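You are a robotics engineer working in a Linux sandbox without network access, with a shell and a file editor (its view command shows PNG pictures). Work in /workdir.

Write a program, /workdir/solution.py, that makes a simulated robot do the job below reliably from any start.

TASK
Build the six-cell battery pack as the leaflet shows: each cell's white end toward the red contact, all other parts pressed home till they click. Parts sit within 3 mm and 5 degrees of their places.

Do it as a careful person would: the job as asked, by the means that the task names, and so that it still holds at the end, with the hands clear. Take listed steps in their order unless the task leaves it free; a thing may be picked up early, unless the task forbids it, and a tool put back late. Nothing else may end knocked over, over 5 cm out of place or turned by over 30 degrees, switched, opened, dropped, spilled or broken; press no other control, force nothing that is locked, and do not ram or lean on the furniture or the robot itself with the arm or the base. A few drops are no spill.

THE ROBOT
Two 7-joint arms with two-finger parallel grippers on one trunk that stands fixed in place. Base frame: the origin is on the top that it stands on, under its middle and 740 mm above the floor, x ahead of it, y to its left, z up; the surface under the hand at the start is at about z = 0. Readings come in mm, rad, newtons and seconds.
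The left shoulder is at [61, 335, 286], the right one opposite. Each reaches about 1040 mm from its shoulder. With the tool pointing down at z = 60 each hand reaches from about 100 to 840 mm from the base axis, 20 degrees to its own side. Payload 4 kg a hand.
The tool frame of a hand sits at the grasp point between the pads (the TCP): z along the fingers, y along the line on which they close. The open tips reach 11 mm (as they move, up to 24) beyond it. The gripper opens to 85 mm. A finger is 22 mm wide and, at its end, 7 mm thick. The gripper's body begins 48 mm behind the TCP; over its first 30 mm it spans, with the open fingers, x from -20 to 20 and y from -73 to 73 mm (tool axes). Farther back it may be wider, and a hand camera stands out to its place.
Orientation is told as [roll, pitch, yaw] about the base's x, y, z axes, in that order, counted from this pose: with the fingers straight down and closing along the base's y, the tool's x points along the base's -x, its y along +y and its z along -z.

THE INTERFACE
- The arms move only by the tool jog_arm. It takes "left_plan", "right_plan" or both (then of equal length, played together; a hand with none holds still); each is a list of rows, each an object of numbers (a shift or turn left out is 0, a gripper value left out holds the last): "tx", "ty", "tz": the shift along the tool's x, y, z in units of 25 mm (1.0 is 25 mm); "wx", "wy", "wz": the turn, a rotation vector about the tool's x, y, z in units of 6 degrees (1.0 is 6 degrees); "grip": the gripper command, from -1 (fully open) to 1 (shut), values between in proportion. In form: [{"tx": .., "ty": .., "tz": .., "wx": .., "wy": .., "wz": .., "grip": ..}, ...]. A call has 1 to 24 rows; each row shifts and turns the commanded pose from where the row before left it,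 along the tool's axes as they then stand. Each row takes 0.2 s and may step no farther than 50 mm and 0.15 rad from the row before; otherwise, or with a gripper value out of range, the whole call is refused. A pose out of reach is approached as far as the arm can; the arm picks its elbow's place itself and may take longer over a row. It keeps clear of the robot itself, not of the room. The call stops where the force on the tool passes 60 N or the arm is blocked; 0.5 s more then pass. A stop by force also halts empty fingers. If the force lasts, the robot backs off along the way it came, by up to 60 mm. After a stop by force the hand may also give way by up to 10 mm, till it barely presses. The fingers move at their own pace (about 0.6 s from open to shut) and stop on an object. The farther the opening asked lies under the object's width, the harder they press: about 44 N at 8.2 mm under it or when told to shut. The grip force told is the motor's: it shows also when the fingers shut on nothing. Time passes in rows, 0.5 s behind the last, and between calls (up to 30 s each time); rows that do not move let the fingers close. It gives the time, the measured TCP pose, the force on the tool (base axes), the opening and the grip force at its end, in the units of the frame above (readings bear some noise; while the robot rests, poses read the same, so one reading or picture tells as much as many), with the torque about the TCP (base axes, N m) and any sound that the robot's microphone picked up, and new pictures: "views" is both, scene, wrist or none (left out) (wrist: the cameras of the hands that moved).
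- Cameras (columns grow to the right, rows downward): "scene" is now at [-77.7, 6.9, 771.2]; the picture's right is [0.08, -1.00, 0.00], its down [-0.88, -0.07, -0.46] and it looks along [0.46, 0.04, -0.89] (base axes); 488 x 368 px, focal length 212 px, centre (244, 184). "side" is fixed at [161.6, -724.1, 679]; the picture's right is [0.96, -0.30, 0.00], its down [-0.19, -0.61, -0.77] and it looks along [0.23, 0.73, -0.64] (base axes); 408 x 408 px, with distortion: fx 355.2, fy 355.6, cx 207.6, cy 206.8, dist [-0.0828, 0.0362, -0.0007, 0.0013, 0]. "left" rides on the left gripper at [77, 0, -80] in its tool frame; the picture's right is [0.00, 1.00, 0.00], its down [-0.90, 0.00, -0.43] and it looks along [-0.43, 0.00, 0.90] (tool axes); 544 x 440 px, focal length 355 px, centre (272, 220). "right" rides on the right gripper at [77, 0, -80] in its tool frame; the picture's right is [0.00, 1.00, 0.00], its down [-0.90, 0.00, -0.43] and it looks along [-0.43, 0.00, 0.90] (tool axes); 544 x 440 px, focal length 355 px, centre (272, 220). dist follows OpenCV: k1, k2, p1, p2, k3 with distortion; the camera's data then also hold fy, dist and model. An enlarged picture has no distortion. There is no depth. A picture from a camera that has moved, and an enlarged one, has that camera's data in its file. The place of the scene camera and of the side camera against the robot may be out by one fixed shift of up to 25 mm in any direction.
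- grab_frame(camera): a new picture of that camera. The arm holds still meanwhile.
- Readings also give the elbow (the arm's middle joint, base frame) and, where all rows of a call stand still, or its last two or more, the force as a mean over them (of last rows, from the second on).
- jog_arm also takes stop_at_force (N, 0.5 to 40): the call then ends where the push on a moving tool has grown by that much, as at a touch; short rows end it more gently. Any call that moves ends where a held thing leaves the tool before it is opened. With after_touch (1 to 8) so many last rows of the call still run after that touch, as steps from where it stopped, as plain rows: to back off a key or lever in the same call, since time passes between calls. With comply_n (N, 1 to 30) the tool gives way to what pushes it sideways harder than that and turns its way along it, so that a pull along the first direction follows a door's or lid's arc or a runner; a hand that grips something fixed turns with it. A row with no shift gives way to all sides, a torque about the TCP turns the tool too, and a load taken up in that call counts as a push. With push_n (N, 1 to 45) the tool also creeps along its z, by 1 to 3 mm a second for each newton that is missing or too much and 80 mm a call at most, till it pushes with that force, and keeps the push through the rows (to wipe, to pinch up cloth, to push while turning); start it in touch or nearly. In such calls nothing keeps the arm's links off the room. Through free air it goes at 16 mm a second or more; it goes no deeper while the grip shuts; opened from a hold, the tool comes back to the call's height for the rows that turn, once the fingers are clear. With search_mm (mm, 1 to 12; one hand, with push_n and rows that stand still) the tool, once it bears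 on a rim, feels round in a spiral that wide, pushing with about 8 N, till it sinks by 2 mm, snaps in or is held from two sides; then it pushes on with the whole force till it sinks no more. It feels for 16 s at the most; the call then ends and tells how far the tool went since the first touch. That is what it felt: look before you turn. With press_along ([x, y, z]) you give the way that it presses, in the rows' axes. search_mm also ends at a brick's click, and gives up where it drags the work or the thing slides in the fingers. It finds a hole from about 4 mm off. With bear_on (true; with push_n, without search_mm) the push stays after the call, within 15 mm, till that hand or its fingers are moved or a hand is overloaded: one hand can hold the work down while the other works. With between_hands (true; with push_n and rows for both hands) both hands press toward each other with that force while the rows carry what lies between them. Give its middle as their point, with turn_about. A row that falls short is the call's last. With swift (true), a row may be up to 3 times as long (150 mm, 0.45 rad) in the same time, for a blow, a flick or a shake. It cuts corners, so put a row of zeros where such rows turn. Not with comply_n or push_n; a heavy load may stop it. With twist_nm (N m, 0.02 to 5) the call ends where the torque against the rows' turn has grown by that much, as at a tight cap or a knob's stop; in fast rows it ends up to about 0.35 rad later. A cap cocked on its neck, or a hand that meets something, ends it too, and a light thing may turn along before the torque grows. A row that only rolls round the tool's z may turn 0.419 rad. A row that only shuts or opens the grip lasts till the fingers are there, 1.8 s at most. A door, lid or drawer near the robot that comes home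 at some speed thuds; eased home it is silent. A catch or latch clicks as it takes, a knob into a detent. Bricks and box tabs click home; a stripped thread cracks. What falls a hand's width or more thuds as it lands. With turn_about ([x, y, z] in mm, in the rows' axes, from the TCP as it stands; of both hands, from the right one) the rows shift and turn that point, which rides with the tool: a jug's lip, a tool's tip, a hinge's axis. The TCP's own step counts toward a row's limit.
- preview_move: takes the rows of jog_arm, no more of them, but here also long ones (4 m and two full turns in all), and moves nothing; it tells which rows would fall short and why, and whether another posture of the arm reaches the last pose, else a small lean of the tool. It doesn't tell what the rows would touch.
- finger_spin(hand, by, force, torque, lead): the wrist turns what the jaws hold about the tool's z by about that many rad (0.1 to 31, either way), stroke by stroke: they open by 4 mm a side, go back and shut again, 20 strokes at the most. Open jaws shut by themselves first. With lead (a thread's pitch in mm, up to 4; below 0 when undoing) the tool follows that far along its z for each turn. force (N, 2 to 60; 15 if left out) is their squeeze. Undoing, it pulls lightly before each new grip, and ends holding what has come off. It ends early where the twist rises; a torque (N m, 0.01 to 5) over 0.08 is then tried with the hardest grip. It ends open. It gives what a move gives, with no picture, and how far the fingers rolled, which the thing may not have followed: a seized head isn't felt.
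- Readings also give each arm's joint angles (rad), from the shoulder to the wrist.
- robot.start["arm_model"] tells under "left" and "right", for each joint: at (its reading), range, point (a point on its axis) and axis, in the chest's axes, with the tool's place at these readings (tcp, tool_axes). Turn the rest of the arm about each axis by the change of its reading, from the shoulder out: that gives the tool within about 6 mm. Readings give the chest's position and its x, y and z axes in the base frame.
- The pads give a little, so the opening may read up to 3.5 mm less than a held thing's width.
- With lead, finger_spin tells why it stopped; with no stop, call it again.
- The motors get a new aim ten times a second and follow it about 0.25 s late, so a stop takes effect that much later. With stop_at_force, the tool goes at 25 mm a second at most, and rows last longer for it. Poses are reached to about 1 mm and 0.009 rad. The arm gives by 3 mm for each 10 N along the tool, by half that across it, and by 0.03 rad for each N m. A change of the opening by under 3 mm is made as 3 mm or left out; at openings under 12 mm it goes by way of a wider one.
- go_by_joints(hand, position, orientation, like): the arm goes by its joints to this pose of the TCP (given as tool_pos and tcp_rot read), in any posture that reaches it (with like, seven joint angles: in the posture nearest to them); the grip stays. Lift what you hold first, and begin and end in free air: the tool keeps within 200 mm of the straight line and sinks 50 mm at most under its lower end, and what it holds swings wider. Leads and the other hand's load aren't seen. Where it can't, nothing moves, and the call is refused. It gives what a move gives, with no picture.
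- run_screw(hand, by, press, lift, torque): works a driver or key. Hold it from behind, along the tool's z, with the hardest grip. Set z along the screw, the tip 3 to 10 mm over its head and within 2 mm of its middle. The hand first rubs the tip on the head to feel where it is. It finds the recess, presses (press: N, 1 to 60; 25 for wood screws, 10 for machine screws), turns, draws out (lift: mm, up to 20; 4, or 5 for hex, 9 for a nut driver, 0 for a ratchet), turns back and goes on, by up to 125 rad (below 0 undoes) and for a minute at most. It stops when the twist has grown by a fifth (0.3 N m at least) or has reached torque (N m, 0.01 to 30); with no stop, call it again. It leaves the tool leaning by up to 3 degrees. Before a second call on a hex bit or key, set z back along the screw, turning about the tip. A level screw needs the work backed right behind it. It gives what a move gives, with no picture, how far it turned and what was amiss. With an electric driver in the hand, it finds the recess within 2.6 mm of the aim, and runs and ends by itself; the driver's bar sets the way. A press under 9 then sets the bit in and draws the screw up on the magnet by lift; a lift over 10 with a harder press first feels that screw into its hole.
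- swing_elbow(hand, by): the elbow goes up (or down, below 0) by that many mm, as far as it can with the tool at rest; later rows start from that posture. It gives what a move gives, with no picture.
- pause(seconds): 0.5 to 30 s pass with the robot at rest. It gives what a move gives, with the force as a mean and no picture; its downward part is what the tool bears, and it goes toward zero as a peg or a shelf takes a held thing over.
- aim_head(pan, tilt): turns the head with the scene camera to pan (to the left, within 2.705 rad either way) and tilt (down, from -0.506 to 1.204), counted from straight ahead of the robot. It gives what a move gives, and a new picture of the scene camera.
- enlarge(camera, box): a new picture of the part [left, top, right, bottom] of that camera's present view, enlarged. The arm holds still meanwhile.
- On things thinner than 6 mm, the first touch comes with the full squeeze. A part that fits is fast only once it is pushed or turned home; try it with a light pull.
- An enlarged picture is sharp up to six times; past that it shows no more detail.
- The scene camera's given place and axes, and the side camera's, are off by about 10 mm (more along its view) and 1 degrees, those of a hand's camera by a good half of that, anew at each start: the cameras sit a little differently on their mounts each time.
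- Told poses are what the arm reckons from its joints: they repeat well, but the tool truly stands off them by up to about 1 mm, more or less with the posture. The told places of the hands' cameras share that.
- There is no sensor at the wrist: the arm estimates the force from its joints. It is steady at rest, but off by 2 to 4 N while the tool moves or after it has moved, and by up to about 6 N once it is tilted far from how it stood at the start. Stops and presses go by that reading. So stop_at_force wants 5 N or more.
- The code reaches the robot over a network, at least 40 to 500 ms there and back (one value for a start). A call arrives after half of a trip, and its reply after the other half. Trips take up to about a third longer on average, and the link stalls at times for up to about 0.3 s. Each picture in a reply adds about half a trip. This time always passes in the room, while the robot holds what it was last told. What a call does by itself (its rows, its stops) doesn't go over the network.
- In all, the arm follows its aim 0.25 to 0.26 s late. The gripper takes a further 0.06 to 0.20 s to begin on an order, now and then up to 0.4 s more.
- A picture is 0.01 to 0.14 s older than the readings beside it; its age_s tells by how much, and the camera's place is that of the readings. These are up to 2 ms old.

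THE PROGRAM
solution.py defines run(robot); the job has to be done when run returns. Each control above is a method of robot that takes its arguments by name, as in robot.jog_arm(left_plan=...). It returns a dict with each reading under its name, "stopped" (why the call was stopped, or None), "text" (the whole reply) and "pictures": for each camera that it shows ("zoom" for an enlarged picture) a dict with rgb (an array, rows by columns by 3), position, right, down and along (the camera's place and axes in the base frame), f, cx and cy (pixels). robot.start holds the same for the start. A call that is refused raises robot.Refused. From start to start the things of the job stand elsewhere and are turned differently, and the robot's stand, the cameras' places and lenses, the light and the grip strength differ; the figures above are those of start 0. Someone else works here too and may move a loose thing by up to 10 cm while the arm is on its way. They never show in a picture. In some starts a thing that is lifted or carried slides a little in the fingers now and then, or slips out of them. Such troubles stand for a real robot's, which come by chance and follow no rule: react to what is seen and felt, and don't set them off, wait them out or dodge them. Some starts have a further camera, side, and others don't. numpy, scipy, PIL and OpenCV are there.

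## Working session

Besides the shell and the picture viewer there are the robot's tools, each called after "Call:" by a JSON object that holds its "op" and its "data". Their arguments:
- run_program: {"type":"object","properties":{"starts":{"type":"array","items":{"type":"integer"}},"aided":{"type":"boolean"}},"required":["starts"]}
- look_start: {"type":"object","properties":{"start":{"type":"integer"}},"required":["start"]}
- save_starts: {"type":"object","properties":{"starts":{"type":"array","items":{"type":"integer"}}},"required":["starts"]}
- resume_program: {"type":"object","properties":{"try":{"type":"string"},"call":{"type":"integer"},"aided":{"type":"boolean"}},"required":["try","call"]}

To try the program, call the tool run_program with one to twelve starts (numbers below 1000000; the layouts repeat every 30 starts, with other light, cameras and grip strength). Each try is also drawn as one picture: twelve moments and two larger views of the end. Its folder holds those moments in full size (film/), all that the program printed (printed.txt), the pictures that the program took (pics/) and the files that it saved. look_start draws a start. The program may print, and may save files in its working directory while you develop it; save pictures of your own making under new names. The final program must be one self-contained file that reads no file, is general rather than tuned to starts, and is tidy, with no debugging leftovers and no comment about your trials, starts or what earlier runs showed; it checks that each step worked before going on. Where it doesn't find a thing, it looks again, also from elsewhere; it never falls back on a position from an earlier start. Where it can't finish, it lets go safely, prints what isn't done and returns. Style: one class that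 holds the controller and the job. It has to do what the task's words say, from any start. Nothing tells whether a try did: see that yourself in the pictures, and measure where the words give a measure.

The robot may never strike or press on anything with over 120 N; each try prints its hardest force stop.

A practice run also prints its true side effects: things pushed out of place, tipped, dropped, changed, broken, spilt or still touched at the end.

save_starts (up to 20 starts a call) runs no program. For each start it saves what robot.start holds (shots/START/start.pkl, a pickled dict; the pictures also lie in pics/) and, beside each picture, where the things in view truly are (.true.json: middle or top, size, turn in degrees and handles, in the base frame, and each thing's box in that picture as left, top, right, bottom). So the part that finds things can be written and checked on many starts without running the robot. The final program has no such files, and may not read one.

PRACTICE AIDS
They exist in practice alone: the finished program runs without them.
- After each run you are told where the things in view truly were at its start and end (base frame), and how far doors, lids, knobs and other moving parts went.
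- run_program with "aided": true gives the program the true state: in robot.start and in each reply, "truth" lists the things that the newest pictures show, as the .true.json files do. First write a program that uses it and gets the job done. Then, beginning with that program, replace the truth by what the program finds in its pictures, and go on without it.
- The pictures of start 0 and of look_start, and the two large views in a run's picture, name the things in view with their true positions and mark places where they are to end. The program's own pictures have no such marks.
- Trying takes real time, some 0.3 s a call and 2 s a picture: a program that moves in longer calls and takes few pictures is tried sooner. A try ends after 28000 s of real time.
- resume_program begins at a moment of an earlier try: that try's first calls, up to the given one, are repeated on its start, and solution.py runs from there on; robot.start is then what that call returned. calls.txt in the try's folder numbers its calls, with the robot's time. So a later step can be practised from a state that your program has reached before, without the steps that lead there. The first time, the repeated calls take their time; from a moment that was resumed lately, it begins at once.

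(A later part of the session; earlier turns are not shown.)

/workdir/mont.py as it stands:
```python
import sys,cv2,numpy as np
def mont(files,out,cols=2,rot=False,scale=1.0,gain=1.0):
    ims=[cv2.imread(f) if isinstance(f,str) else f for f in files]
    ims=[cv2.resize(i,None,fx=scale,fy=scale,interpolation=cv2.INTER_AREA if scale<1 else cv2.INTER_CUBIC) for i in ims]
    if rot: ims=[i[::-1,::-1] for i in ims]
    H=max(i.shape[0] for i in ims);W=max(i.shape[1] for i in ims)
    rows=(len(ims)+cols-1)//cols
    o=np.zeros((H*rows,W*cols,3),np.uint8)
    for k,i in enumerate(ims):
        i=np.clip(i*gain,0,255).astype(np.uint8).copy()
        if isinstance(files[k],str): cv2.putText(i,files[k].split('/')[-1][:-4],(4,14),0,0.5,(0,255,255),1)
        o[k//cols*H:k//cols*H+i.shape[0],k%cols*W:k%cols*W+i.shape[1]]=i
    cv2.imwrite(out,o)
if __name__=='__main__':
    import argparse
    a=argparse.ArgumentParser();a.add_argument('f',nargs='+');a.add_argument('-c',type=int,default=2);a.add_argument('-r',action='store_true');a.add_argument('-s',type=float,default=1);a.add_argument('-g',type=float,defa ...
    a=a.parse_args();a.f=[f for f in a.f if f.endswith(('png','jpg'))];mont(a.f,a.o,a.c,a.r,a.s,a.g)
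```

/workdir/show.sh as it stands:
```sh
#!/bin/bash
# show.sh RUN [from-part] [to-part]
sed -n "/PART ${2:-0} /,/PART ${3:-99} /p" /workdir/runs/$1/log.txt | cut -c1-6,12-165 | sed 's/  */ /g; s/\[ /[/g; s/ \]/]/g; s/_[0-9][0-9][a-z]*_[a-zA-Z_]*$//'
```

```bash
cd /workdir && sed -n 401,800p src/f_job.py
```

```text
        return found

    def measure_hold(self, hand):
        """See how the part sits in the fingers."""
        hold, pose = self.held[hand], self.held_pose(hand)
        sort, form = hold.part.sort, hold.part.sort.shape
        view = self.look(hand, apply(pose, form.corners))
        axes, swivel = view.tool[:3, :3], min(0.3, 8 / form.radius)
        starts = [pose, *climb(form, np.array([pose] * 2), [view], np.array([4, 0, 4, 0, swivel, 0]), 14, axes)]
        pose, support = best_fit(sort, starts, [view], (3, 0.5, 3, 0.02, swivel / 2, 0.02), basis=axes)
        hold.sure = support > 0.3
        if not hold.sure:
            raise Mishap("it is not plain how it sits in the fingers")
        hold.grip = inv(pose) @ view.tool

    def guide(self, part):
        """The thing that a part is lined up with, and the tray's frame in that thing's."""
        return (self.the(LID), shift(-22 * Z)) if part.sort is PIN else (self.the(TRAY), np.eye(4))

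    def sight_seat(self, hand, part, seat):
        """The pose of a seat as this hand's camera sees it from here, and the picture."""
        guide, tray = self.guide(part)
        expected = guide.pose @ tray @ seat
        view = self.look(hand, apply(expected, part.sort.shape.corners), 25)
        form, screens = guide.sort.shape, self.screens(guide, expected[:3, 3])
        pose, support = max((fit(form, start, [view], FINE, (1.5, 1.5, 1, 0.003, 0.003, 0.006), screens)
                             for start in (guide.pose, *nudged(form, guide.pose, view, screens, 4))),
                            key=lambda found: found[1])
        if support < 0.2:
            raise Mishap("its place can't be made out")
        return pose @ tray @ seat, view

    # ---- planning

    def whim(self, poses):
        """A cost that leads to other choices after each setback."""
        weights = np.random.default_rng(self.setbacks).normal(size=(3, 4)) * (1.5, 1.5, 1.5, 0.01)
        return min(self.setbacks, 3) * (1 + np.sin(np.sum(poses[..., :3, :] * weights, axis=(-1, -2))))

    def seating(self, hand, part, seats, width, grips, least):
        """For each grip, the cost of seating the part with it, and the best seat."""
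        tools = above(self.the(TRAY).pose @ seats, 0 if part.sort.clicks else CELL_DROP)[:, None] @ grips
        costs = ramp(tilt(tools), 0, 22)
        if np.isfinite(costs).any():
            costs = costs + strain(hand, tools) + strain(hand, above(tools, 35))
            free = np.isfinite(costs)
            costs[free] += gap_cost(gripping_room(width, tools[free], self.solids(part)), least)
        return costs.min(axis=0), costs.argmin(axis=0)

    def takeovers(self, hand, part, seats):
        """Grips from the top with which a hand could seat the part: widths, grips and costs."""
        options = []
        for faces in part.sort.pinches:
            grips, costs = grips_on(part.sort, faces)
            index = np.flatnonzero(tilt(grips) < 1)
            index = index[grazing(part.sort, faces.width, grips[index]) == 0]
            costs = costs[index] + self.seating(hand, part, seats, faces.width, grips[index], 0.5)[0]
            order, chosen = [k for k in np.argsort(costs) if np.isfinite(costs[k])], []
            for k in order:
                kinds = [grips[index[j], :3] - grips[index[k], :3] for j in chosen]
                if all(np.abs(d[:, :3]).max() > 1 or abs(d[2, 3]) > 0.4 or np.abs(d[:2, 3]).max() > 6 for d in kinds):
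                    chosen.append(k)
            if chosen:
                options.append((faces.width, grips[index[chosen[:24]]], costs[chosen[:24]]))
        return options

    def meeting(self, giver, part, grips, widths):
        """The cost and the pose of the part for a change of hands with these two grips."""
        taker, (given, taken) = OTHER[giver], grips
        up, across = -unit(given[:3, 2] + taken[:3, 2]), unit(taken[:3, 2] - given[:3, 2])
        across = across if taker == "right" else -across
        places, costs = meeting_places()
        poses = places @ inv(frame(np.column_stack([np.cross(across, up), across, up]), part.sort.shape.middle))
        over_tray = np.all(np.abs(apply(inv(self.the(TRAY).pose), places[:, :3, 3])[:, :2]) < (175, 70), axis=1)
        costs = costs + 2 * over_tray + self.whim(poses) + sum(
            np.maximum(strain(hand, poses @ grip), strain(hand, behind(poses @ grip, 45)))
            for hand, grip in zip((giver, taker), grips))
        best = np.argsort(costs)[:40]
        best = best[np.isfinite(costs[best])]
        solids = self.solids(part)
        loads = [(hand_shape(open_for(width)), grip) for width, grip in zip(widths, grips)] + [(part.sort.shape, np.eye(4))]
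        for k in best:
            if all(min(room(form, poses[k] @ place, solids, 16)[0], headroom(form, poses[k] @ place)) > 15
                   for form, place in loads):
                return costs[k], poses[k]
        return np.inf, None

    def plan_handover(self, giver, part, width, grip, takeovers, least, bound=np.inf):
        """The best way, if any costs less than `bound`, to pass on a part that is held with this grip."""
        options, best = [], None
        for other_width, grips, costs in takeovers:
            apartness = grips[:, :3, 2] @ grip[:3, 2]
            index = np.flatnonzero((costs < bound) & (apartness < 0.6) & (apartness > -0.75))
            if len(index):
                costs = costs[index] + 2 * gap_cost(hands_room((width, grip), (other_width, grips[index])), least)
                options += [(cost, other_width, other) for cost, other in zip(costs, grips[index])]
        tried = []
        for cost, other_width, other in sorted(options, key=lambda option: option[0]):
            if cost < bound and not any(np.allclose(other[:3, :3], axes) for axes in tried):
                tried.append(other[:3, :3])
                more, place = self.meeting(giver, part, (grip, other), (width, other_width))
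                if cost + more < bound:
                    bound = cost + more
                    best = Record(cost=bound, place=place, grip=other, width=other_width)
        return best

    def pick_options(self, part):
        """The grips with which a hand can take the part from where it lies, the best first."""
        sort, solids, options = part.sort, self.solids(part), []
        floor = apply(part.pose, sort.shape.corners)[:, 2].min()
        floor = floor if floor < 2 else 0
        rolls = [np.eye(4)] if sort.axis is None else [spin(sort.axis, angle) for angle in (0, 15, -15, 30, -30)]
        for roll, faces in itertools.product(rolls, sort.pinches):
            pose, (grips, costs) = part.pose @ roll, grips_on(sort, faces)
            index = np.flatnonzero(tilt(pose @ grips) < 50)
            tools = pose @ grips[index]
            low = np.minimum(*(headroom(hand_shape(w), tools) for w in (faces.width, open_for(faces.width))))
            costs = costs[index] + (tilt(tools) / 22) ** 2 + self.whim(tools) + np.where(low < floor + 0.6, np.inf, 0)
            costs += apart(roll, np.eye(4))[1] / 30
            for hand in HANDS:
                own = costs + np.maximum(strain(hand, tools), strain(hand, behind(tools, 40)))
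                best = np.argsort(own)[:1200]
                best = best[np.isfinite(own[best])]
                own[best] += grazing(sort, faces.width, grips[index[best]])
                best = best[np.isfinite(own[best])]
                own = own[best] + gap_cost(gripping_room(faces.width, tools[best], solids), 0.5)
                options += [Record(cost=cost, hand=hand, pose=pose, grip=grip, width=faces.width)
                            for cost, grip in zip(own, grips[index[best]]) if np.isfinite(cost)]
        return sorted(options, key=lambda option: option.cost)

    def plan_pick(self, part, seats):
        """The pick that leads on best: straight to the seat, by the other hand, or else to a free spot."""
        options = self.pick_options(part)
        if not options:
            raise Mishap("there is no room to grip it")
        best, bound = options[0], options[0].cost + 22
        if seats is None:
            return best
        for hand, width in {(option.hand, option.width) for option in options}:
            group = [option for option in options if (option.hand, option.width) == (hand, width)]
            costs = self.seating(hand, part, seats, width, np.array([option.grip for option in group]), 0.5)[0]
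            for option, cost in zip(group, costs):
                if option.cost + cost < bound:
                    best, bound = option, option.cost + cost
        if bound > options[0].cost + 8:
            takeovers = {hand: self.takeovers(OTHER[hand], part, seats) for hand in HANDS}
            for option in (option for option in options if option.cost + 5 < bound):
                plan = self.plan_handover(option.hand, part, option.width, option.grip, takeovers[option.hand],
                                          1.2, bound - option.cost - 5)
                if plan:
                    best, bound = option, option.cost + plan.cost + 5
        return best

    def plan_put_down(self, hand):
        """A tool pose that lays the held part on a free spot within reach of both hands."""
        hold = self.held[hand]
        form, solids, fingers = hold.part.sort.shape, self.solids(), hand_shape(open_for(hold.width))
        rests = hold.part.sort.rests + ([spin(Y, -90)] if hold.part.sort is PIN else [])
        lean = min((rest @ hold.grip for rest in rests), key=tilt)
        if tilt(lean) > 35:
            lean = turn(swing(lean[:3, 2], -Z) * (1 - 35 / tilt(lean))) @ lean
        lean = shift(-apply(lean @ inv(hold.grip), form.middle)) @ lean
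        lean = above(lean, -min(headroom(form, lean @ inv(hold.grip)), headroom(fingers, lean)))
        options = grid(range(200, 520, 30), range(-330, 360, 30), range(0, 360, 30))
        options = options[self.on_bench(options * (1, 1, 0))]
        tools = stack(np.radians(options[:, 2:]) * Z, options * (1, 1, 0)) @ lean
        centres = stack(0 * options, options * (1, 1, 0)) @ downward(30 * Z)
        costs = self.effort(hand, tools) + self.whim(tools) + sum(
            ramp(np.abs(span_of(each, centres)[1] - 480), 100, 260).clip(0, 8) for each in HANDS)
        index = np.flatnonzero(np.isfinite(costs))
        gaps = room(form, tools[index] @ inv(hold.grip), solids, 40)
        costs = costs[index] + ramp(gaps, 40, 6) * 2
        for k in np.argsort(costs)[:100]:
            if np.isfinite(costs[k]) and gripping_room(hold.width, tools[index[k], None], solids)[0] > 2.9:
                return tools[index[k]]
        raise Mishap("there is no free spot to lay it on")

    # ---- handling

    def take(self, hand, part, pose, grip, width):
        """From just before the part: go in and shut the fingers on it."""
        goal = pose @ grip
        self.creep(hand, behind(goal, 25), goal)
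        if apart(self.pose(hand), goal)[0] < 2.5:
            grip = inv(pose) @ self.pose(hand)
            self.set_opening(hand, 0)
            if max(width - 3.5, 2) <= self.opening(hand) <= width + 1.5:
                self.held[hand] = Record(part=part, grip=grip, width=width, opening=self.opening(hand), sure=True,
                                         setbacks=self.setbacks)
                return
            self.set_opening(hand, max(open_for(width), self.opening(hand) + 6))
        self.withdraw(hand, -40 * goal[:3, 2])
        raise Mishap("the fingers did not get hold of it")

    def let_go(self, hand):
        hold, pose = self.held[hand], self.pose(hand)
        hold.part.pose, self.held[hand] = self.held_pose(hand), None
        self.set_opening(hand, open_for(hold.width))
        self.withdraw(hand, -45 * pose[:3, 2])

    def pick(self, part, seats):
        plan = self.plan_pick(part, seats)
        self.park(OTHER[plan.hand])
        self.travel(plan.hand, behind(plan.pose @ plan.grip, 40), open_for(plan.width))
        pose = self.refit(plan.hand, part, plan.pose, (2, 2, 1, 0.004, 0.004, 0.04))
        self.take(plan.hand, part, pose, plan.grip, plan.width)
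        self.held[plan.hand].sure = seats is not None
        self.withdraw(plan.hand, 45 * Z)
        if seats is not None:
            self.measure_hold(plan.hand)

    def hand_over(self, giver, plan):
        taker, hold = OTHER[giver], self.held[giver]
        self.park(taker)
        self.travel(giver, plan.place @ hold.grip)
        self.travel(taker, behind(self.held_pose(giver) @ plan.grip, 45), open_for(plan.width))
        self.measure_hold(giver)
        if hands_room((hold.width, hold.grip), (plan.width, plan.grip[None]))[0] < 0.2:
            raise Mishap("it has slid in the fingers")
        pose = self.refit(taker, hold.part, self.held_pose(giver), (1.5, 1.5, 1.5, 0.02, 0.02, 0.02))
        self.take(taker, hold.part, pose, plan.grip, plan.width)
        self.let_go(giver)
        self.park(giver)
        self.measure_hold(taker)

    def put_down(self, hand):
        part, goal = self.held[hand].part, self.plan_put_down(hand)
        self.park(OTHER[hand])
        self.travel(hand, above(goal, 40))
        self.creep(hand, goal, stride=3)
        self.let_go(hand)
        part.pose = canonical(part.sort, part.pose)

    def insert(self, hand, seat):
        """Bring the held part down into its seat and let go; tells whether it clicked."""
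        hold, part = self.held[hand], self.held[hand].part
        expected, heights = self.the(TRAY).pose @ seat, np.arange(30.0)
        tight = room(part.sort.shape, np.array([above(expected, h) for h in heights]), self.solids(), 3) < 1.5
        entry = heights[tight].max(initial=5)
        self.park(OTHER[hand])
        self.travel(hand, above(expected @ hold.grip, 32))
        self.measure_hold(hand)
        if not np.isfinite(self.seating(hand, part, seat[None], hold.width, hold.grip[None], -4)[0][0]):
            raise Mishap("it has slid in the fingers")
        goal, clicks = self.sight_seat(hand, part, seat)[0] @ hold.grip, self.clicks
        if self.creep(hand, above(goal, 28), above(goal, entry + 2)):
            self.creep(hand, above(goal, -0.5 if part.sort.clicks else CELL_DROP), stride=2)

        def short():
            return self.pose(hand)[2, 3] - goal[2, 3]
        if short() > max(entry - 5, 4.5):
            self.push(hand, 12, search_mm=3)
        if short() > max(entry - 5, 4.5):
            self.withdraw(hand, 35 * Z)
            raise Mishap("it caught on the rim of its seat")
        for force in PUSHES if part.sort.clicks else ():
            if self.clicks == clicks:
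                self.push(hand, force)
        self.let_go(hand)
        return self.clicks > clicks

    def offset_from(self, hand, part, seat):
        """Look at a part that is in or on its seat: how far it is off (mm and degrees)."""
        target, view = self.sight_seat(hand, part, seat)
        slack = (1, 1, 3, *[min(0.08, 3 / part.sort.shape.radius)] * 3)
        pose, support = best_fit(part.sort, [above(target, height) for height in (0, 4, 8)], [view], slack,
                                 self.screens(part, target[:3, 3]))
        if support < 0.25:
            part.lost = True
            raise Mishap("it is not in its seat")
        part.pose = self.the(TRAY).pose @ seat @ inv(target) @ pose
        return apart(target, pose)

    def press(self, hand, part, seat, top):
        """Press on a place of a part with the shut fingers; gives how high it then stands over its due level."""
        pose, clicks = self.the(TRAY).pose @ seat, self.clicks
        place, yaw = apply(pose, top), np.degrees(np.arctan2(pose[1, 0], pose[0, 0]))
        options = grid((0, -2, 2), range(0, 360, 90))
        tools = np.array([behind(downward(place + aside * pose[:3, 0], yaw + angle), tip_reach(0))
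                          for aside, angle in options])
        costs = self.effort(hand, tools) - room(hand_shape(0), tools, self.solids(part), 3) + 0.2 * np.abs(options[:, 0])
        goal = tools[np.argmin(costs)]
        self.travel(hand, above(goal, 25), 0)
        self.creep(hand, above(goal, -1), stride=3)
        for force in PUSHES if part.sort.clicks else (10, 25):
            self.push(hand, force)
            height = self.pose(hand)[2, 3] - goal[2, 3]
            if self.clicks > clicks or height < SEATED and not part.sort.clicks:
                break
        self.withdraw(hand, 45 * Z)
        return height

    def finish(self, hand, part, seat, clicked):
        """Check a part that was put into its seat, and press it home unless it has clicked; tells whether it is home."""
        distance, angle = self.offset_from(hand, part, seat)
        if distance > 10 or angle > 12:
            return False
        if clicked and len(part.sort.tops) == 1 and distance < 3.5 and angle < 4:
            return True
        clicks = self.clicks
        height = max(self.press(hand, part, seat, top) for top in part.sort.tops)
        return clicked or self.clicks > clicks or abs(height) < SEATED

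    def advance(self, part, seats):
        """Take a part one step toward its seat; gives the seat once it is home."""
        if not self.holder(part):
            self.pick(part, seats if self.examine(part) else None)
        hand = self.holder(part)
        hold = self.held[hand]
        if hold.sure and self.setbacks < hold.setbacks + 2:
            cost, seat = (value[0] for value in self.seating(hand, part, seats, hold.width, hold.grip[None], -2.5))
            if np.isfinite(cost):
                return seats[seat] if self.finish(hand, part, seats[seat], self.insert(hand, seats[seat])) else None
            plan = self.plan_handover(hand, part, hold.width, hold.grip, self.takeovers(OTHER[hand], part, seats), 0.8)
            if plan:
                return self.hand_over(hand, plan)
        return self.put_down(hand)

    def mount_part(self, sort, seats):
        """Bring a part of this kind into its seat; tells whether that worked."""
        part = min((thing for thing in self.things if thing.sort is sort and not thing.home), key=lambda thing: thing.lost)
        self.setbacks = 0
        for _ in range(14):
            try:
                seat = self.advance(part, seats)
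            except (Mishap, self.robot.Refused) as mishap:
                print(f"{sort.name}: {mishap}")
                self.setbacks += 1
                continue
            if seat is not None:
                part.pose, part.home = self.the(TRAY).pose @ seat, True
                return True
        return False

    def find_bench(self):
        views = [self.view_of(hand, self.robot.start["pictures"][hand]) for hand in HANDS]
        for turn_by in (0, 45):
            views += self.survey(turn_by)
            self.calibrate(views)
            self.take_stock(views, STOCK)
            if not any(self.the(sort).lost for sort in FIXTURES):
                break
        tray = self.the(TRAY)
        if not tray.lost:
            tray.pose, _ = fit(TRAY.shape, tray.pose, showing(views, TRAY.shape, tray.pose), (4, 3, 2, 1.5, 1, 1),
                               (3, 3, 1e-3, 1e-5, 1e-5, 0.02))
        return not tray.lost

    def clear_away(self):
        for hand in HANDS:
            try:
                if self.held[hand]:
                    self.put_down(hand)
                self.park(hand)
            except (Mishap, self.robot.Refused) as mishap:
                print(f"{hand} hand: {mishap}")

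    def run(self):
        steps = leaflet_steps()
        if self.find_bench():
            while steps and self.mount_part(*steps[0]):
                print(f"{steps.pop(0)[0].name}: in place")
        self.clear_away()
        print("Not done: " + ", ".join(sort.name for sort, _ in steps) if steps else "The pack is built.")


def run(robot):
    PackBuilder(robot).run()
```

```bash
cd /workdir && ./show.sh 021_start4 10 99 | cut -c1-150
```

```text
 724.3 PART 10 board
 742.8 locate False [525.9 -38.9 8.5 0. 0. -0.] moved [0. 0.] (62 53 35 85 62 57) like -0.08 o083
 827.2 seek [522.6 -61.4 23.8 177. -0.2 29.7] o084
 847.7 locate False [522.6 -61.4 23.8 177. -0.2 29.7] moved [0. 0.] (56 57 76 38 56 57) like -0.07 o085
 933.5 seek [523.2 -48. 23.9 -178.4 -0.3 -19.9] o086
 950.0 locate False [523.2 -48. 23.9 -178.4 -0.3 -19.9] moved [0. 0.] (63 59 76 55 63 60) like 0.05 o087
 950.0 MISHAP 88 Mishap('the pictures do not bear out where it lies') 
1108.7 MISHAP 89 Mishap('it is nowhere to be seen') 
1208.3 seek [523. -47.9 23.8 177.5 0.1 28.1] o090
1226.8 locate False [523. -47.9 23.8 177.5 0.1 28.1] moved [0. 0.] (79 71 76 80 78 71) like -0.09 o091
1314.3 seek [522.4 -54.1 24.4 176.5 -0.4 28.9] o092
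1332.5 locate False [522.4 -54.1 24.4 176.5 -0.4 28.9] moved [0. 0.] (60 63 78 45 62 60) like -0.04 o093
1420.9 seek [521.4 -55.6 26.8 175.8 -0.9 28.5] o094
1438.5 locate False [521.4 -55.6 26.8 175.8 -0.9 28.5] moved [0. 0.] (68 66 88 52 68 66) like -0.08 o095
1438.5 MISHAP 96 Mishap('the pictures do not bear out where it lies') 
1524.3 seek [522.2 -23.2 26. 177.5 0. 29.1] o097
1544.3 relate [2.2 1.1 -0.3]
1544.3 locate True [526.2 -38.3 10.4 1.4 0.5 -179.9] moved [22. 162.2] (72 89 50 72 69 99) like 0.16 o098
1544.3 PICK right w 8.0 cost 0.3 tilt 1 tip [0. -0. 16.] appr [0. -0. -1.]
1556.7 refit r [-0.9 0.3 -0.3] [0. 0. -0.] (93 93 89) o099
1560.8 shut r 8.4
1562.2 hold r w 8.5 moved [0.2 0. 0.6] [-0.7 0.7 -0.1] (85 67 84) o100
1562.2 INSERT right
1563.9 hold r w 8.0 moved [5.6 -0.2 -2.4] [-0.2 3.6 -0.3] (82 77 85) o101
1563.9 sight r [1.3 -0.2 -0.2] [0. 0.1 -0.] (79 73 73) o102
1566.2 cmd r [422.8, -38.1, 63.1] F [-0.5, 1.1, 0.3] w 8.0 stopped in row 8 (right hand): the force on the tool changed
1568.4 creep r False [-0.7 -0.1 -7.4 -0. 0.5 -0.4]
1568.4 cmd r {'push_n': 18} [422.2, -38.2, 59.8] F [-5.1, -3.6, 17.4] w 8.0
1570.2 cmd r {'push_n': 30} [422.2, -37.7, 59.7] F [-8.1, -5.7, 29.6] w 8.0
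1572.0 cmd r {'push_n': 45} [422.3, -36.5, 54.5] F [-11.2, -4.8, 40.2] w 8.0
1578.0 inserted, click False
1578.0 sight r [1.2 -0.5 -0.2] [0.1 0.1 -0.] (79 78 77) o103
1578.0 offset [6.9 0.3] [-0. -0.2 6.9 -0.3 -0.2 -0.] (79 78 77 80 84 89) o104
1583.0 cmd r {'push_n': 18} [421.7, -33.8, 67.6] F [-3.6, -0.2, 18.0] w 0.0
1584.8 cmd r {'push_n': 30} [421.8, -33.7, 67.5] F [-6.3, -1.3, 29.6] w 0.0
1586.6 cmd r {'push_n': 45} [422.1, -33.5, 67.4] F [-8.2, -4.7, 44.2] w 0.0
1590.8 pressed, height 0.2
1590.8 PART 11 thermal switch
1602.7 relate [-0.5 -0. -0.3]
1602.7 locate True [476.7 26.4 5.1 -80.5 81.3 62.] moved [0.8 88.3] (59 73 51 62 58 69) like 0.68 o105
1610.7 examine False o106
1610.7 MISHAP 107 Mishap('there is no room to grip it') 
1622.5 relate [-0.5 -0. -0.1]
1622.5 locate True [476.8 25.6 4.6 -68.8 69.6 68.8] moved [0.9 15.8] (69 97 95 96 68 63) like 0.74 o108
1642.8 examine True o109
1642.8 PICK left w 19.0 cost 1.7 tilt 0 tip [2.2 -4.8 0.] appr [1. 0. 0.]
1660.7 refit l [-1. -0.7 -0.8] [0. -0. -0.] (97 98 76) o110
1664.8 shut l 18.8
1666.2 hold l w 19.0 moved [-0. 0.2 1.1] [0.1 -0.3 -0.3] (79 81 81) o111
1666.2 PUTDOWN left
1691.2 locate True [200.1 -29.7 3.9 -90.5 52.6 90.5] moved [1.3 0.2] (84 61 91 79 84 61) like 0.73 o112
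1697.0 examine True o113
1697.0 PICK left w 19.0 cost 4.8 tilt 0 tip [2.2 0. -11.9] appr [1. 0. 0.]
1703.8 refit l [0.4 0.3 0.1] [0. 0. 0.1] (96 96 96) o114
1708.2 shut l 18.8
1709.6 hold l w 19.0 moved [-0.3 -0.1 1.3] [-0.3 -0.2 -0.5] (83 69 82) o115
1709.6 HANDOVER from left w 19.0 cost 4.2 tip [-6. 0. 2.5] at [280. 160. 80.]
1723.7 hold l w 19.0 moved [-0.7 0.4 0.8] [0.6 -0.8 0.9] (91 26 31) o116
1723.7 refit r [1.1 3. 0.9] [0.8 -0.9 0.2] (41 97 98) o117
1728.4 shut r 18.8
1734.8 hold r w 19.0 moved [-0.8 -0.4 0.4] [-0.7 0.5 -0.5] (84 66 60) o118
1734.8 INSERT right
1741.1 hold r w 19.0 moved [-0.3 0. 0.3] [-0.4 0.4 -0.4] (83 82 83) o119
1741.1 sight r [1.3 0. -0.] [0.1 -0. -0.] (85 85 86) o120
1743.9 cmd r [421.9, 92.6, 50.1] F [-2.5, -0.6, -0.7] w 18.8 heard: snap stopped in row 4 (right hand): the force on the tool changed
1745.5 creep r False [-0.4 -0.5 -0.7 0.1 -0.1 0.2]
1747.9 inserted, click True
1747.9 sight r [1.4 0.3 -0.1] [0.1 -0. -0.] (85 84 49) o121
1747.9 offset [1.3 1.9] [-0.4 0. 1.2 0.2 -1.4 -1.2] (85 84 49 82 85 52) o122
1747.9 PART 12 yellow fuse
1762.3 locate True [509.3 -203.2 4.4 7.1 89.8 -7.1] moved [1.3 2.8] (97 53 96 97 98 56) like 0.82 o123
1774.3 examine True o124
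1774.3 PICK right w 19.0 cost 4.5 tilt 0 tip [2.2 0. -11.9] appr [1. 0. 0.]
1784.2 refit r [0.3 -0.1 -0.9] [0. 0. -0.1] (100 100 100) o125
1788.2 shut r 18.8
1789.7 hold r w 19.0 moved [0.3 0.1 0.6] [0.3 0.3 -0.4] (96 53 59) o126
1789.7 HANDOVER from right w 19.0 cost 3.7 tip [5. 0. 1.7] at [360. 160. 80.]
1795.5 REFUSED go_by_joints [360. 135. 80.] [0.6 0.9 0. 2.1 1. -1. -0.1]
1806.4 hold r w 19.0 moved [-0. 0. 0.] [-0. -0.1 0.1] (96 53 62) o127
1806.4 refit l [-1. -0.7 0.6] [-0.4 -0.1 0.1] (94 95 94) o128
1810.9 shut l 18.8
1823.1 hold l w 19.0 moved [-1.1 0.3 2.2] [0.7 0.7 0.1] (87 63 65) o129
1823.1 INSERT left
1824.8 REFUSED go_by_joints [421. -160. 82.] [0.9 0.9 0. 1.1 0. 1.1 0.6]
1830.8 hold l w 19.0 moved [1.2 -0.4 -1.7] [-0.5 -0.5 -0.2] (83 63 62) o130
1830.8 sight l [-0.3 0.8 -0.2] [-0. -0. -0.] (83 82 57) o131
1835.0 cmd l {'push_n': 18} [421.0, -158.4, 48.1] F [-2.5, 3.8, 18.3] w 18.8 heard: snap
1840.3 inserted, click True
1840.3 sight l [-0.5 0.7 -0.1] [-0. -0. -0.] (85 85 58) o132
1840.3 offset [2. 2.7] [0.6 0.1 1.9 0.7 2.5 -0.6] (85 85 58 83 84 50) o133
1840.3 PART 13 lid
1850.8 locate True [284.7 25.3 0.4 -0. 0. -82.1] moved [0.7 0.6] (97 72 96 99 97 72) like 0.78 o134
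1850.8 PICK right w 60.0 cost 0.3 tilt 0 tip [6. 0. 3.2] appr [0. 0. -1.]
1868.2 refit r [0.8 0.2 -0.1] [0.2 0. -0.] (100 100 100) o135
1873.1 shut r 60.0
1874.5 hold r w 60.0 moved [-0.6 -0.1 0.] [-0.4 0.1 -0.1] (93 97 27) o136
1874.5 INSERT right
1877.5 hold r w 60.0 moved [0. 0. -0.] [0. 0. -0.] (94 42 41) o137
1877.5 FAILED sight_seat its place can't be made out (0) o138
1877.5 MISHAP 139 Mishap("its place can't be made out") 
1877.5 INSERT right
1878.8 hold r w 60.0 moved [-0. -0. 0.] [-0. -0. -0.] (93 65 74) o140
1878.8 FAILED sight_seat its place can't be made out (0) o141
1878.8 MISHAP 142 Mishap("its place can't be made out") 
1878.8 PUTDOWN right
1898.1 locate True [290.7 1.7 0.5 0. -0. -90.2] moved [1.7 0.1] (100 77 100 100 100 77) like 0.78 o143
1898.1 PICK right w 60.0 cost 1.5 tilt 0 tip [6. 0. 4.] appr [0. 0. -1.]
1906.2 refit r [-0.5 -1.3 -0.2] [0.2 -0. -0.] (100 100 100) o144
1911.0 shut r 60.0
1912.4 hold r w 60.0 moved [-0.2 0.4 0.1] [-0.1 0.1 -0.] (93 49 25) o145
1912.4 INSERT right
1915.2 hold r w 60.0 moved [-0. 0. -0.] [-0. 0. -0.] (94 45 94) o146
1915.2 FAILED sight_seat its place can't be made out (0) o147
1915.2 MISHAP 148 Mishap("its place can't be made out") 
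1915.2 INSERT right
1916.4 hold r w 60.0 moved [-0. -0. -0.] [-0. -0. 0.] (93 41 94) o149
1916.4 FAILED sight_seat its place can't be made out (0) o150
1916.4 MISHAP 151 Mishap("its place can't be made out") 
1916.4 PUTDOWN right
1941.1 locate True [260.9 1.5 1.1 0. -0. -90.] moved [1.6 0.1] (97 76 100 99 100 77) like 0.75 o152
1941.1 PICK left w 60.0 cost 0.6 tilt 0 tip [6. 0. 4.] appr [0. 0. -1.]
1953.8 refit l [-1.5 -0.9 -0.6] [0. -0. 0.] (96 96 96) o153
1958.7 shut l 60.0
1960.1 hold l w 60.0 moved [-0.3 -0. 0.7] [-0.2 0.2 -0.] (96 56 75) o154
1960.1 INSERT left
1963.5 hold l w 60.0 moved [-0.1 0. -0.] [0.2 0.1 -0.] (93 36 75) o155
1963.5 FAILED sight_seat its place can't be made out (0) o156
1963.5 MISHAP 157 Mishap("its place can't be made out") 
1963.5 INSERT left
1964.7 hold l w 60.0 moved [-0. -0. 0.] [0. 0. -0.] (92 49 49) o158
1964.7 FAILED sight_seat its place can't be made out (0) o159
1964.7 MISHAP 160 Mishap("its place can't be made out") 
1964.7 PUTDOWN left
1985.9 locate True [198.5 -88.9 -0.3 0. 4.6 -179.8] moved [1.7 2.9] (86 61 94 79 87 61) like 0.80 o161
1985.9 PICK left w 60.0 cost 0.3 tilt 3 tip [6. 0. 3.2] appr [0. 0. -1.]
1995.1 refit l [1.2 -0.7 0.3] [-0.1 0. -0.1] (78 77 78) o162
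1999.8 shut l 60.4
2001.2 hold l w 60.5 moved [-0.2 -0.7 0.9] [2. 0.2 0.1] (83 38 40) o163
2001.2 INSERT left
2006.0 hold l w 60.5 moved [0.2 0. -0.2] [0.9 0.1 -0.1] (94 34 15) o164
2006.0 sight l [-0.5 -0. -0.1] [-0. 0. 0.] (77 75 0) o165
2008.7 cmd l [421.3, -40.8, 55.2] F [0.2, 0.7, 0.5] w 60.4 stopped in row 4 (left hand): the force on the tool changed 
2010.1 creep l False [-0. -0. -11.4 0.1 -0. 0.]
2010.1 cmd l {'push_n': 12, 'search_mm': 3} [421.2, -41.7, 45.5] F [0.1, 1.1, 2.4] w 60.4 the left tool went since the first touch: [-0.2, -0.6, -9.6]
2015.2 cmd l {'push_n': 18} [421.4, -41.9, 45.2] F [-3.5, 4.8, 16.6] w 60.4
2017.0 cmd l {'push_n': 30} [421.2, -41.4, 44.0] F [-6.9, 7.8, 29.1] w 60.4 heard: snap
2023.2 inserted, click True
2023.2 sight l [-0.8 -0.5 -0.1] [-0. -0. 0.] (94 94 94) o166
2023.2 offset [0.7 0.3] [-0. 0.3 0.7 0.2 0.1 0.1] (94 94 94 99 99 99) o167
2028.5 cmd l {'push_n': 18} [420.9, -74.8, 59.1] F [-3.0, 3.6, 17.2] w 0.0
2030.3 cmd l {'push_n': 30} [421.1, -74.8, 58.9] F [-6.6, 7.7, 31.2] w 0.0
2032.1 cmd l {'push_n': 45} [420.9, -74.8, 58.6] F [-9.0, 11.4, 44.7] w 0.0
2036.5 pressed, height -0.6
2040.6 cmd l {'push_n': 18} [420.4, 65.5, 59.0] F [-3.9, 1.9, 18.3] w 0.0
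2042.4 cmd l {'push_n': 30} [420.5, 65.5, 58.8] F [-7.0, 4.4, 31.1] w 0.0
2044.2 cmd l {'push_n': 45} [420.4, 65.4, 58.5] F [-10.0, 6.7, 43.7] w 0.0
2048.4 pressed, height -0.7
2052.9 cmd l {'push_n': 18} [420.4, -134.3, 59.2] F [-2.9, 6.7, 18.5] w 0.0
2054.7 cmd l {'push_n': 30} [420.8, -134.2, 58.7] F [-5.9, 10.6, 29.9] w 0.0
2056.5 cmd l {'push_n': 45} [420.8, -134.2, 58.5] F [-9.8, 15.7, 44.7] w 0.0
2060.9 pressed, height -0.7
2060.9 PART 14 pin
2078.8 locate True [295.1 -281.7 6.9 -8.8 89.7 8.8] moved [1.7 28.1] (91 14 92 91 91 13) like 0.80 o168
2078.8 PICK left w 5.0 cost 2.1 tilt 0 tip [5.4 0. -13.5] appr [1. 0. 0.]
2085.7 refit l [0.2 0.2 0.8] [-0. 0.1 0.] (87 87 87) o169
2090.0 shut l 4.8
2091.4 hold l w 5.0 moved [-0.1 -0. 1.5] [-0.1 -0.5 0.2] (82 75 82) o170
2091.4 HANDOVER from left w 13.0 cost 3.9 tip [0. 0. 1.6] at [320. -161. 81.]
2103.9 hold l w 5.0 moved [0.3 -0. -0.6] [-0.1 0. -0.1] (84 53 83) o171
2103.9 refit r [1.1 -0. 0.1] [-1.2 -0.3 0.] (96 96 96) o172
2108.6 shut r 12.8
2118.6 hold r w 13.0 moved [0.2 0. 0.1] [-0. 0.6 0.] (82 57 56) o173
2118.6 INSERT right
2123.0 hold r w 13.0 moved [0.1 -0. -0.2] [-0. -0.1 -0.1] (84 74 83) o174
2123.0 sight r [0.7 -0.1 0.2] [0. 0. 0.2] (93 93 75) o175
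2125.4 cmd r [421.0, -165.8, 67.5] F [0.7, 1.0, 0.7] w 12.8 stopped in row 8 (right hand): the force on the tool changed
2127.5 creep r False [-0. 0.5 -7.4 -0.2 -0.2 0.1]
2127.5 cmd r {'push_n': 18} [421.6, -165.5, 65.9] F [-5.5, -1.1, 17.4] w 12.8
2129.5 cmd r {'push_n': 30} [421.5, -165.8, 60.1] F [-9.8, -1.7, 29.6] w 12.8 heard: snap
2135.6 inserted, click True
2135.6 sight r [0.5 0.2 -0.] [0. -0. 0.2] (92 92 68) o176
2135.6 offset [1.5 1.] [0.4 -0.1 1.5 -0.7 -0.5 0.6] (92 92 68 94 94 28) o177
2135.6 PART 15 pin
2149.9 locate True [530.1 -377. 6.8 -109.4 30.9 109.4] moved [2.4 18.5] (90 20 92 91 91 21) like 0.73 o178
2149.9 PICK right w 5.0 cost 1.5 tilt 0 tip [5.4 0. -13.5] appr [1. 0. 0.]
2162.7 refit r [-0. 0.1 0.6] [0. 0. -0.2] (92 93 48) o179
2167.0 shut r 4.8
2168.4 hold r w 5.0 moved [-0.5 -0.2 0.3] [-0.1 -1.3 0.1] (81 67 69) o180
2168.4 HANDOVER from right w 13.0 cost 3.9 tip [0. 0. 1.6] at [320. -159. 81.]
2184.0 hold r w 5.0 moved [0.7 1.2 -2.1] [0. -46.9 0.1] (56 55 67) o181
2184.0 MISHAP 182 Mishap('it has slid in the fingers') 
2184.0 PUTDOWN right
2203.1 cmd r [319.0, 90.0, 33.4] F [2.0, 4.6, 0.7] w 4.8 stopped in row 14 (right hand): the force on the tool change
2206.6 creep r False [4.1 0.2 -5.7 0. -0.1 -0.2]
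2224.4 locate True [321.1 94.6 6.9 88.7 54.2 -88.7] moved [9.7 13.6] (92 17 93 88 91 17) like 0.74 o183
2224.4 PICK right w 5.0 cost 1.5 tilt 0 tip [5.4 0. -13.5] appr [1. 0. 0.]
2239.0 refit r [0. 0.1 0.4] [-0. 0. 0.1] (96 96 40) o184
2243.3 shut r 4.8
2244.7 hold r w 5.0 moved [-0.7 -0.5 0.5] [-0. -1.8 0.] (80 79 75) o185
2244.7 HANDOVER from right w 13.0 cost 5.0 tip [0. 0. 1.6] at [319. -159. 81.]
2258.9 hold r w 5.0 moved [-0.3 -0. 0.3] [-0. -0.5 0.1] (81 72 71) o186
2258.9 refit l [-1.2 -0.7 -0.3] [-0.9 -0.8 0.2] (88 88 31) o187
2263.5 shut l 12.4
2268.8 hold l w 12.5 moved [-0.1 -0.4 -0.1] [-0.1 2. -0.] (88 68 89) o188
2268.8 INSERT left
2277.0 hold l w 12.5 moved [0.4 0. -0.6] [-0.1 0.2 -0.1] (93 89 91) o189
2277.0 sight l [-0.2 -1.7 0.3] [-0.1 -0. -0.] (61 97 54) o190
2279.4 cmd l [420.7, 96.7, 68.1] F [1.1, 0.5, -1.1] w 12.4 stopped in row 7 (left hand): the force on the tool changed 
2281.4 creep l False [0.9 0.5 -8.1 0.1 0.3 -0.]
2281.4 cmd l {'push_n': 18} [420.9, 95.8, 65.9] F [-2.7, 3.7, 16.7] w 12.4
2283.2 cmd l {'push_n': 30} [420.9, 96.0, 61.2] F [-6.1, 6.3, 31.4] w 12.4 heard: snap
2289.3 inserted, click True
2289.3 sight l [-0.3 -1.7 0.1] [-0. 0. 0.] (51 97 97) o191
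2289.3 offset [2.5 1.8] [-0.9 0.4 2.3 -0.5 1.7 0.3] (51 97 97 82 83 28) o192
```

```bash
cd /workdir && ls runs/021_start4 | grep -v '^o[0-9]' | head -50; grep -n -i "heard\|snap" runs/021_start4/calls.txt | head; sed -n 1,5p runs/021_start4/calls.txt | cut -c1-250; python mont.py runs/021_start4/o10[0-4]*.jpg -c 3 -s 1
```

```text
calls.txt
film
film.png
log.txt
mishap088.pkl
mishap089.pkl
mishap096.pkl
mishap107.pkl
mishap139.pkl
mishap142.pkl
mishap148.pkl
mishap151.pkl
mishap157.pkl
mishap160.pkl
mishap182.pkl
pics
printed.txt
solution.py
state00.pkl
state01.pkl
state02.pkl
state03.pkl
state04.pkl
state05.pkl
state06.pkl
state07.pkl
state08.pkl
state09.pkl
state10.pkl
state11.pkl
state12.pkl
state13.pkl
state14.pkl
state15.pkl
1 1.3 s jog_arm
2 3.5 s go_by_joints
3 3.7 s grab_frame
4 18.7 s go_by_joints
5 18.8 s grab_frame
```

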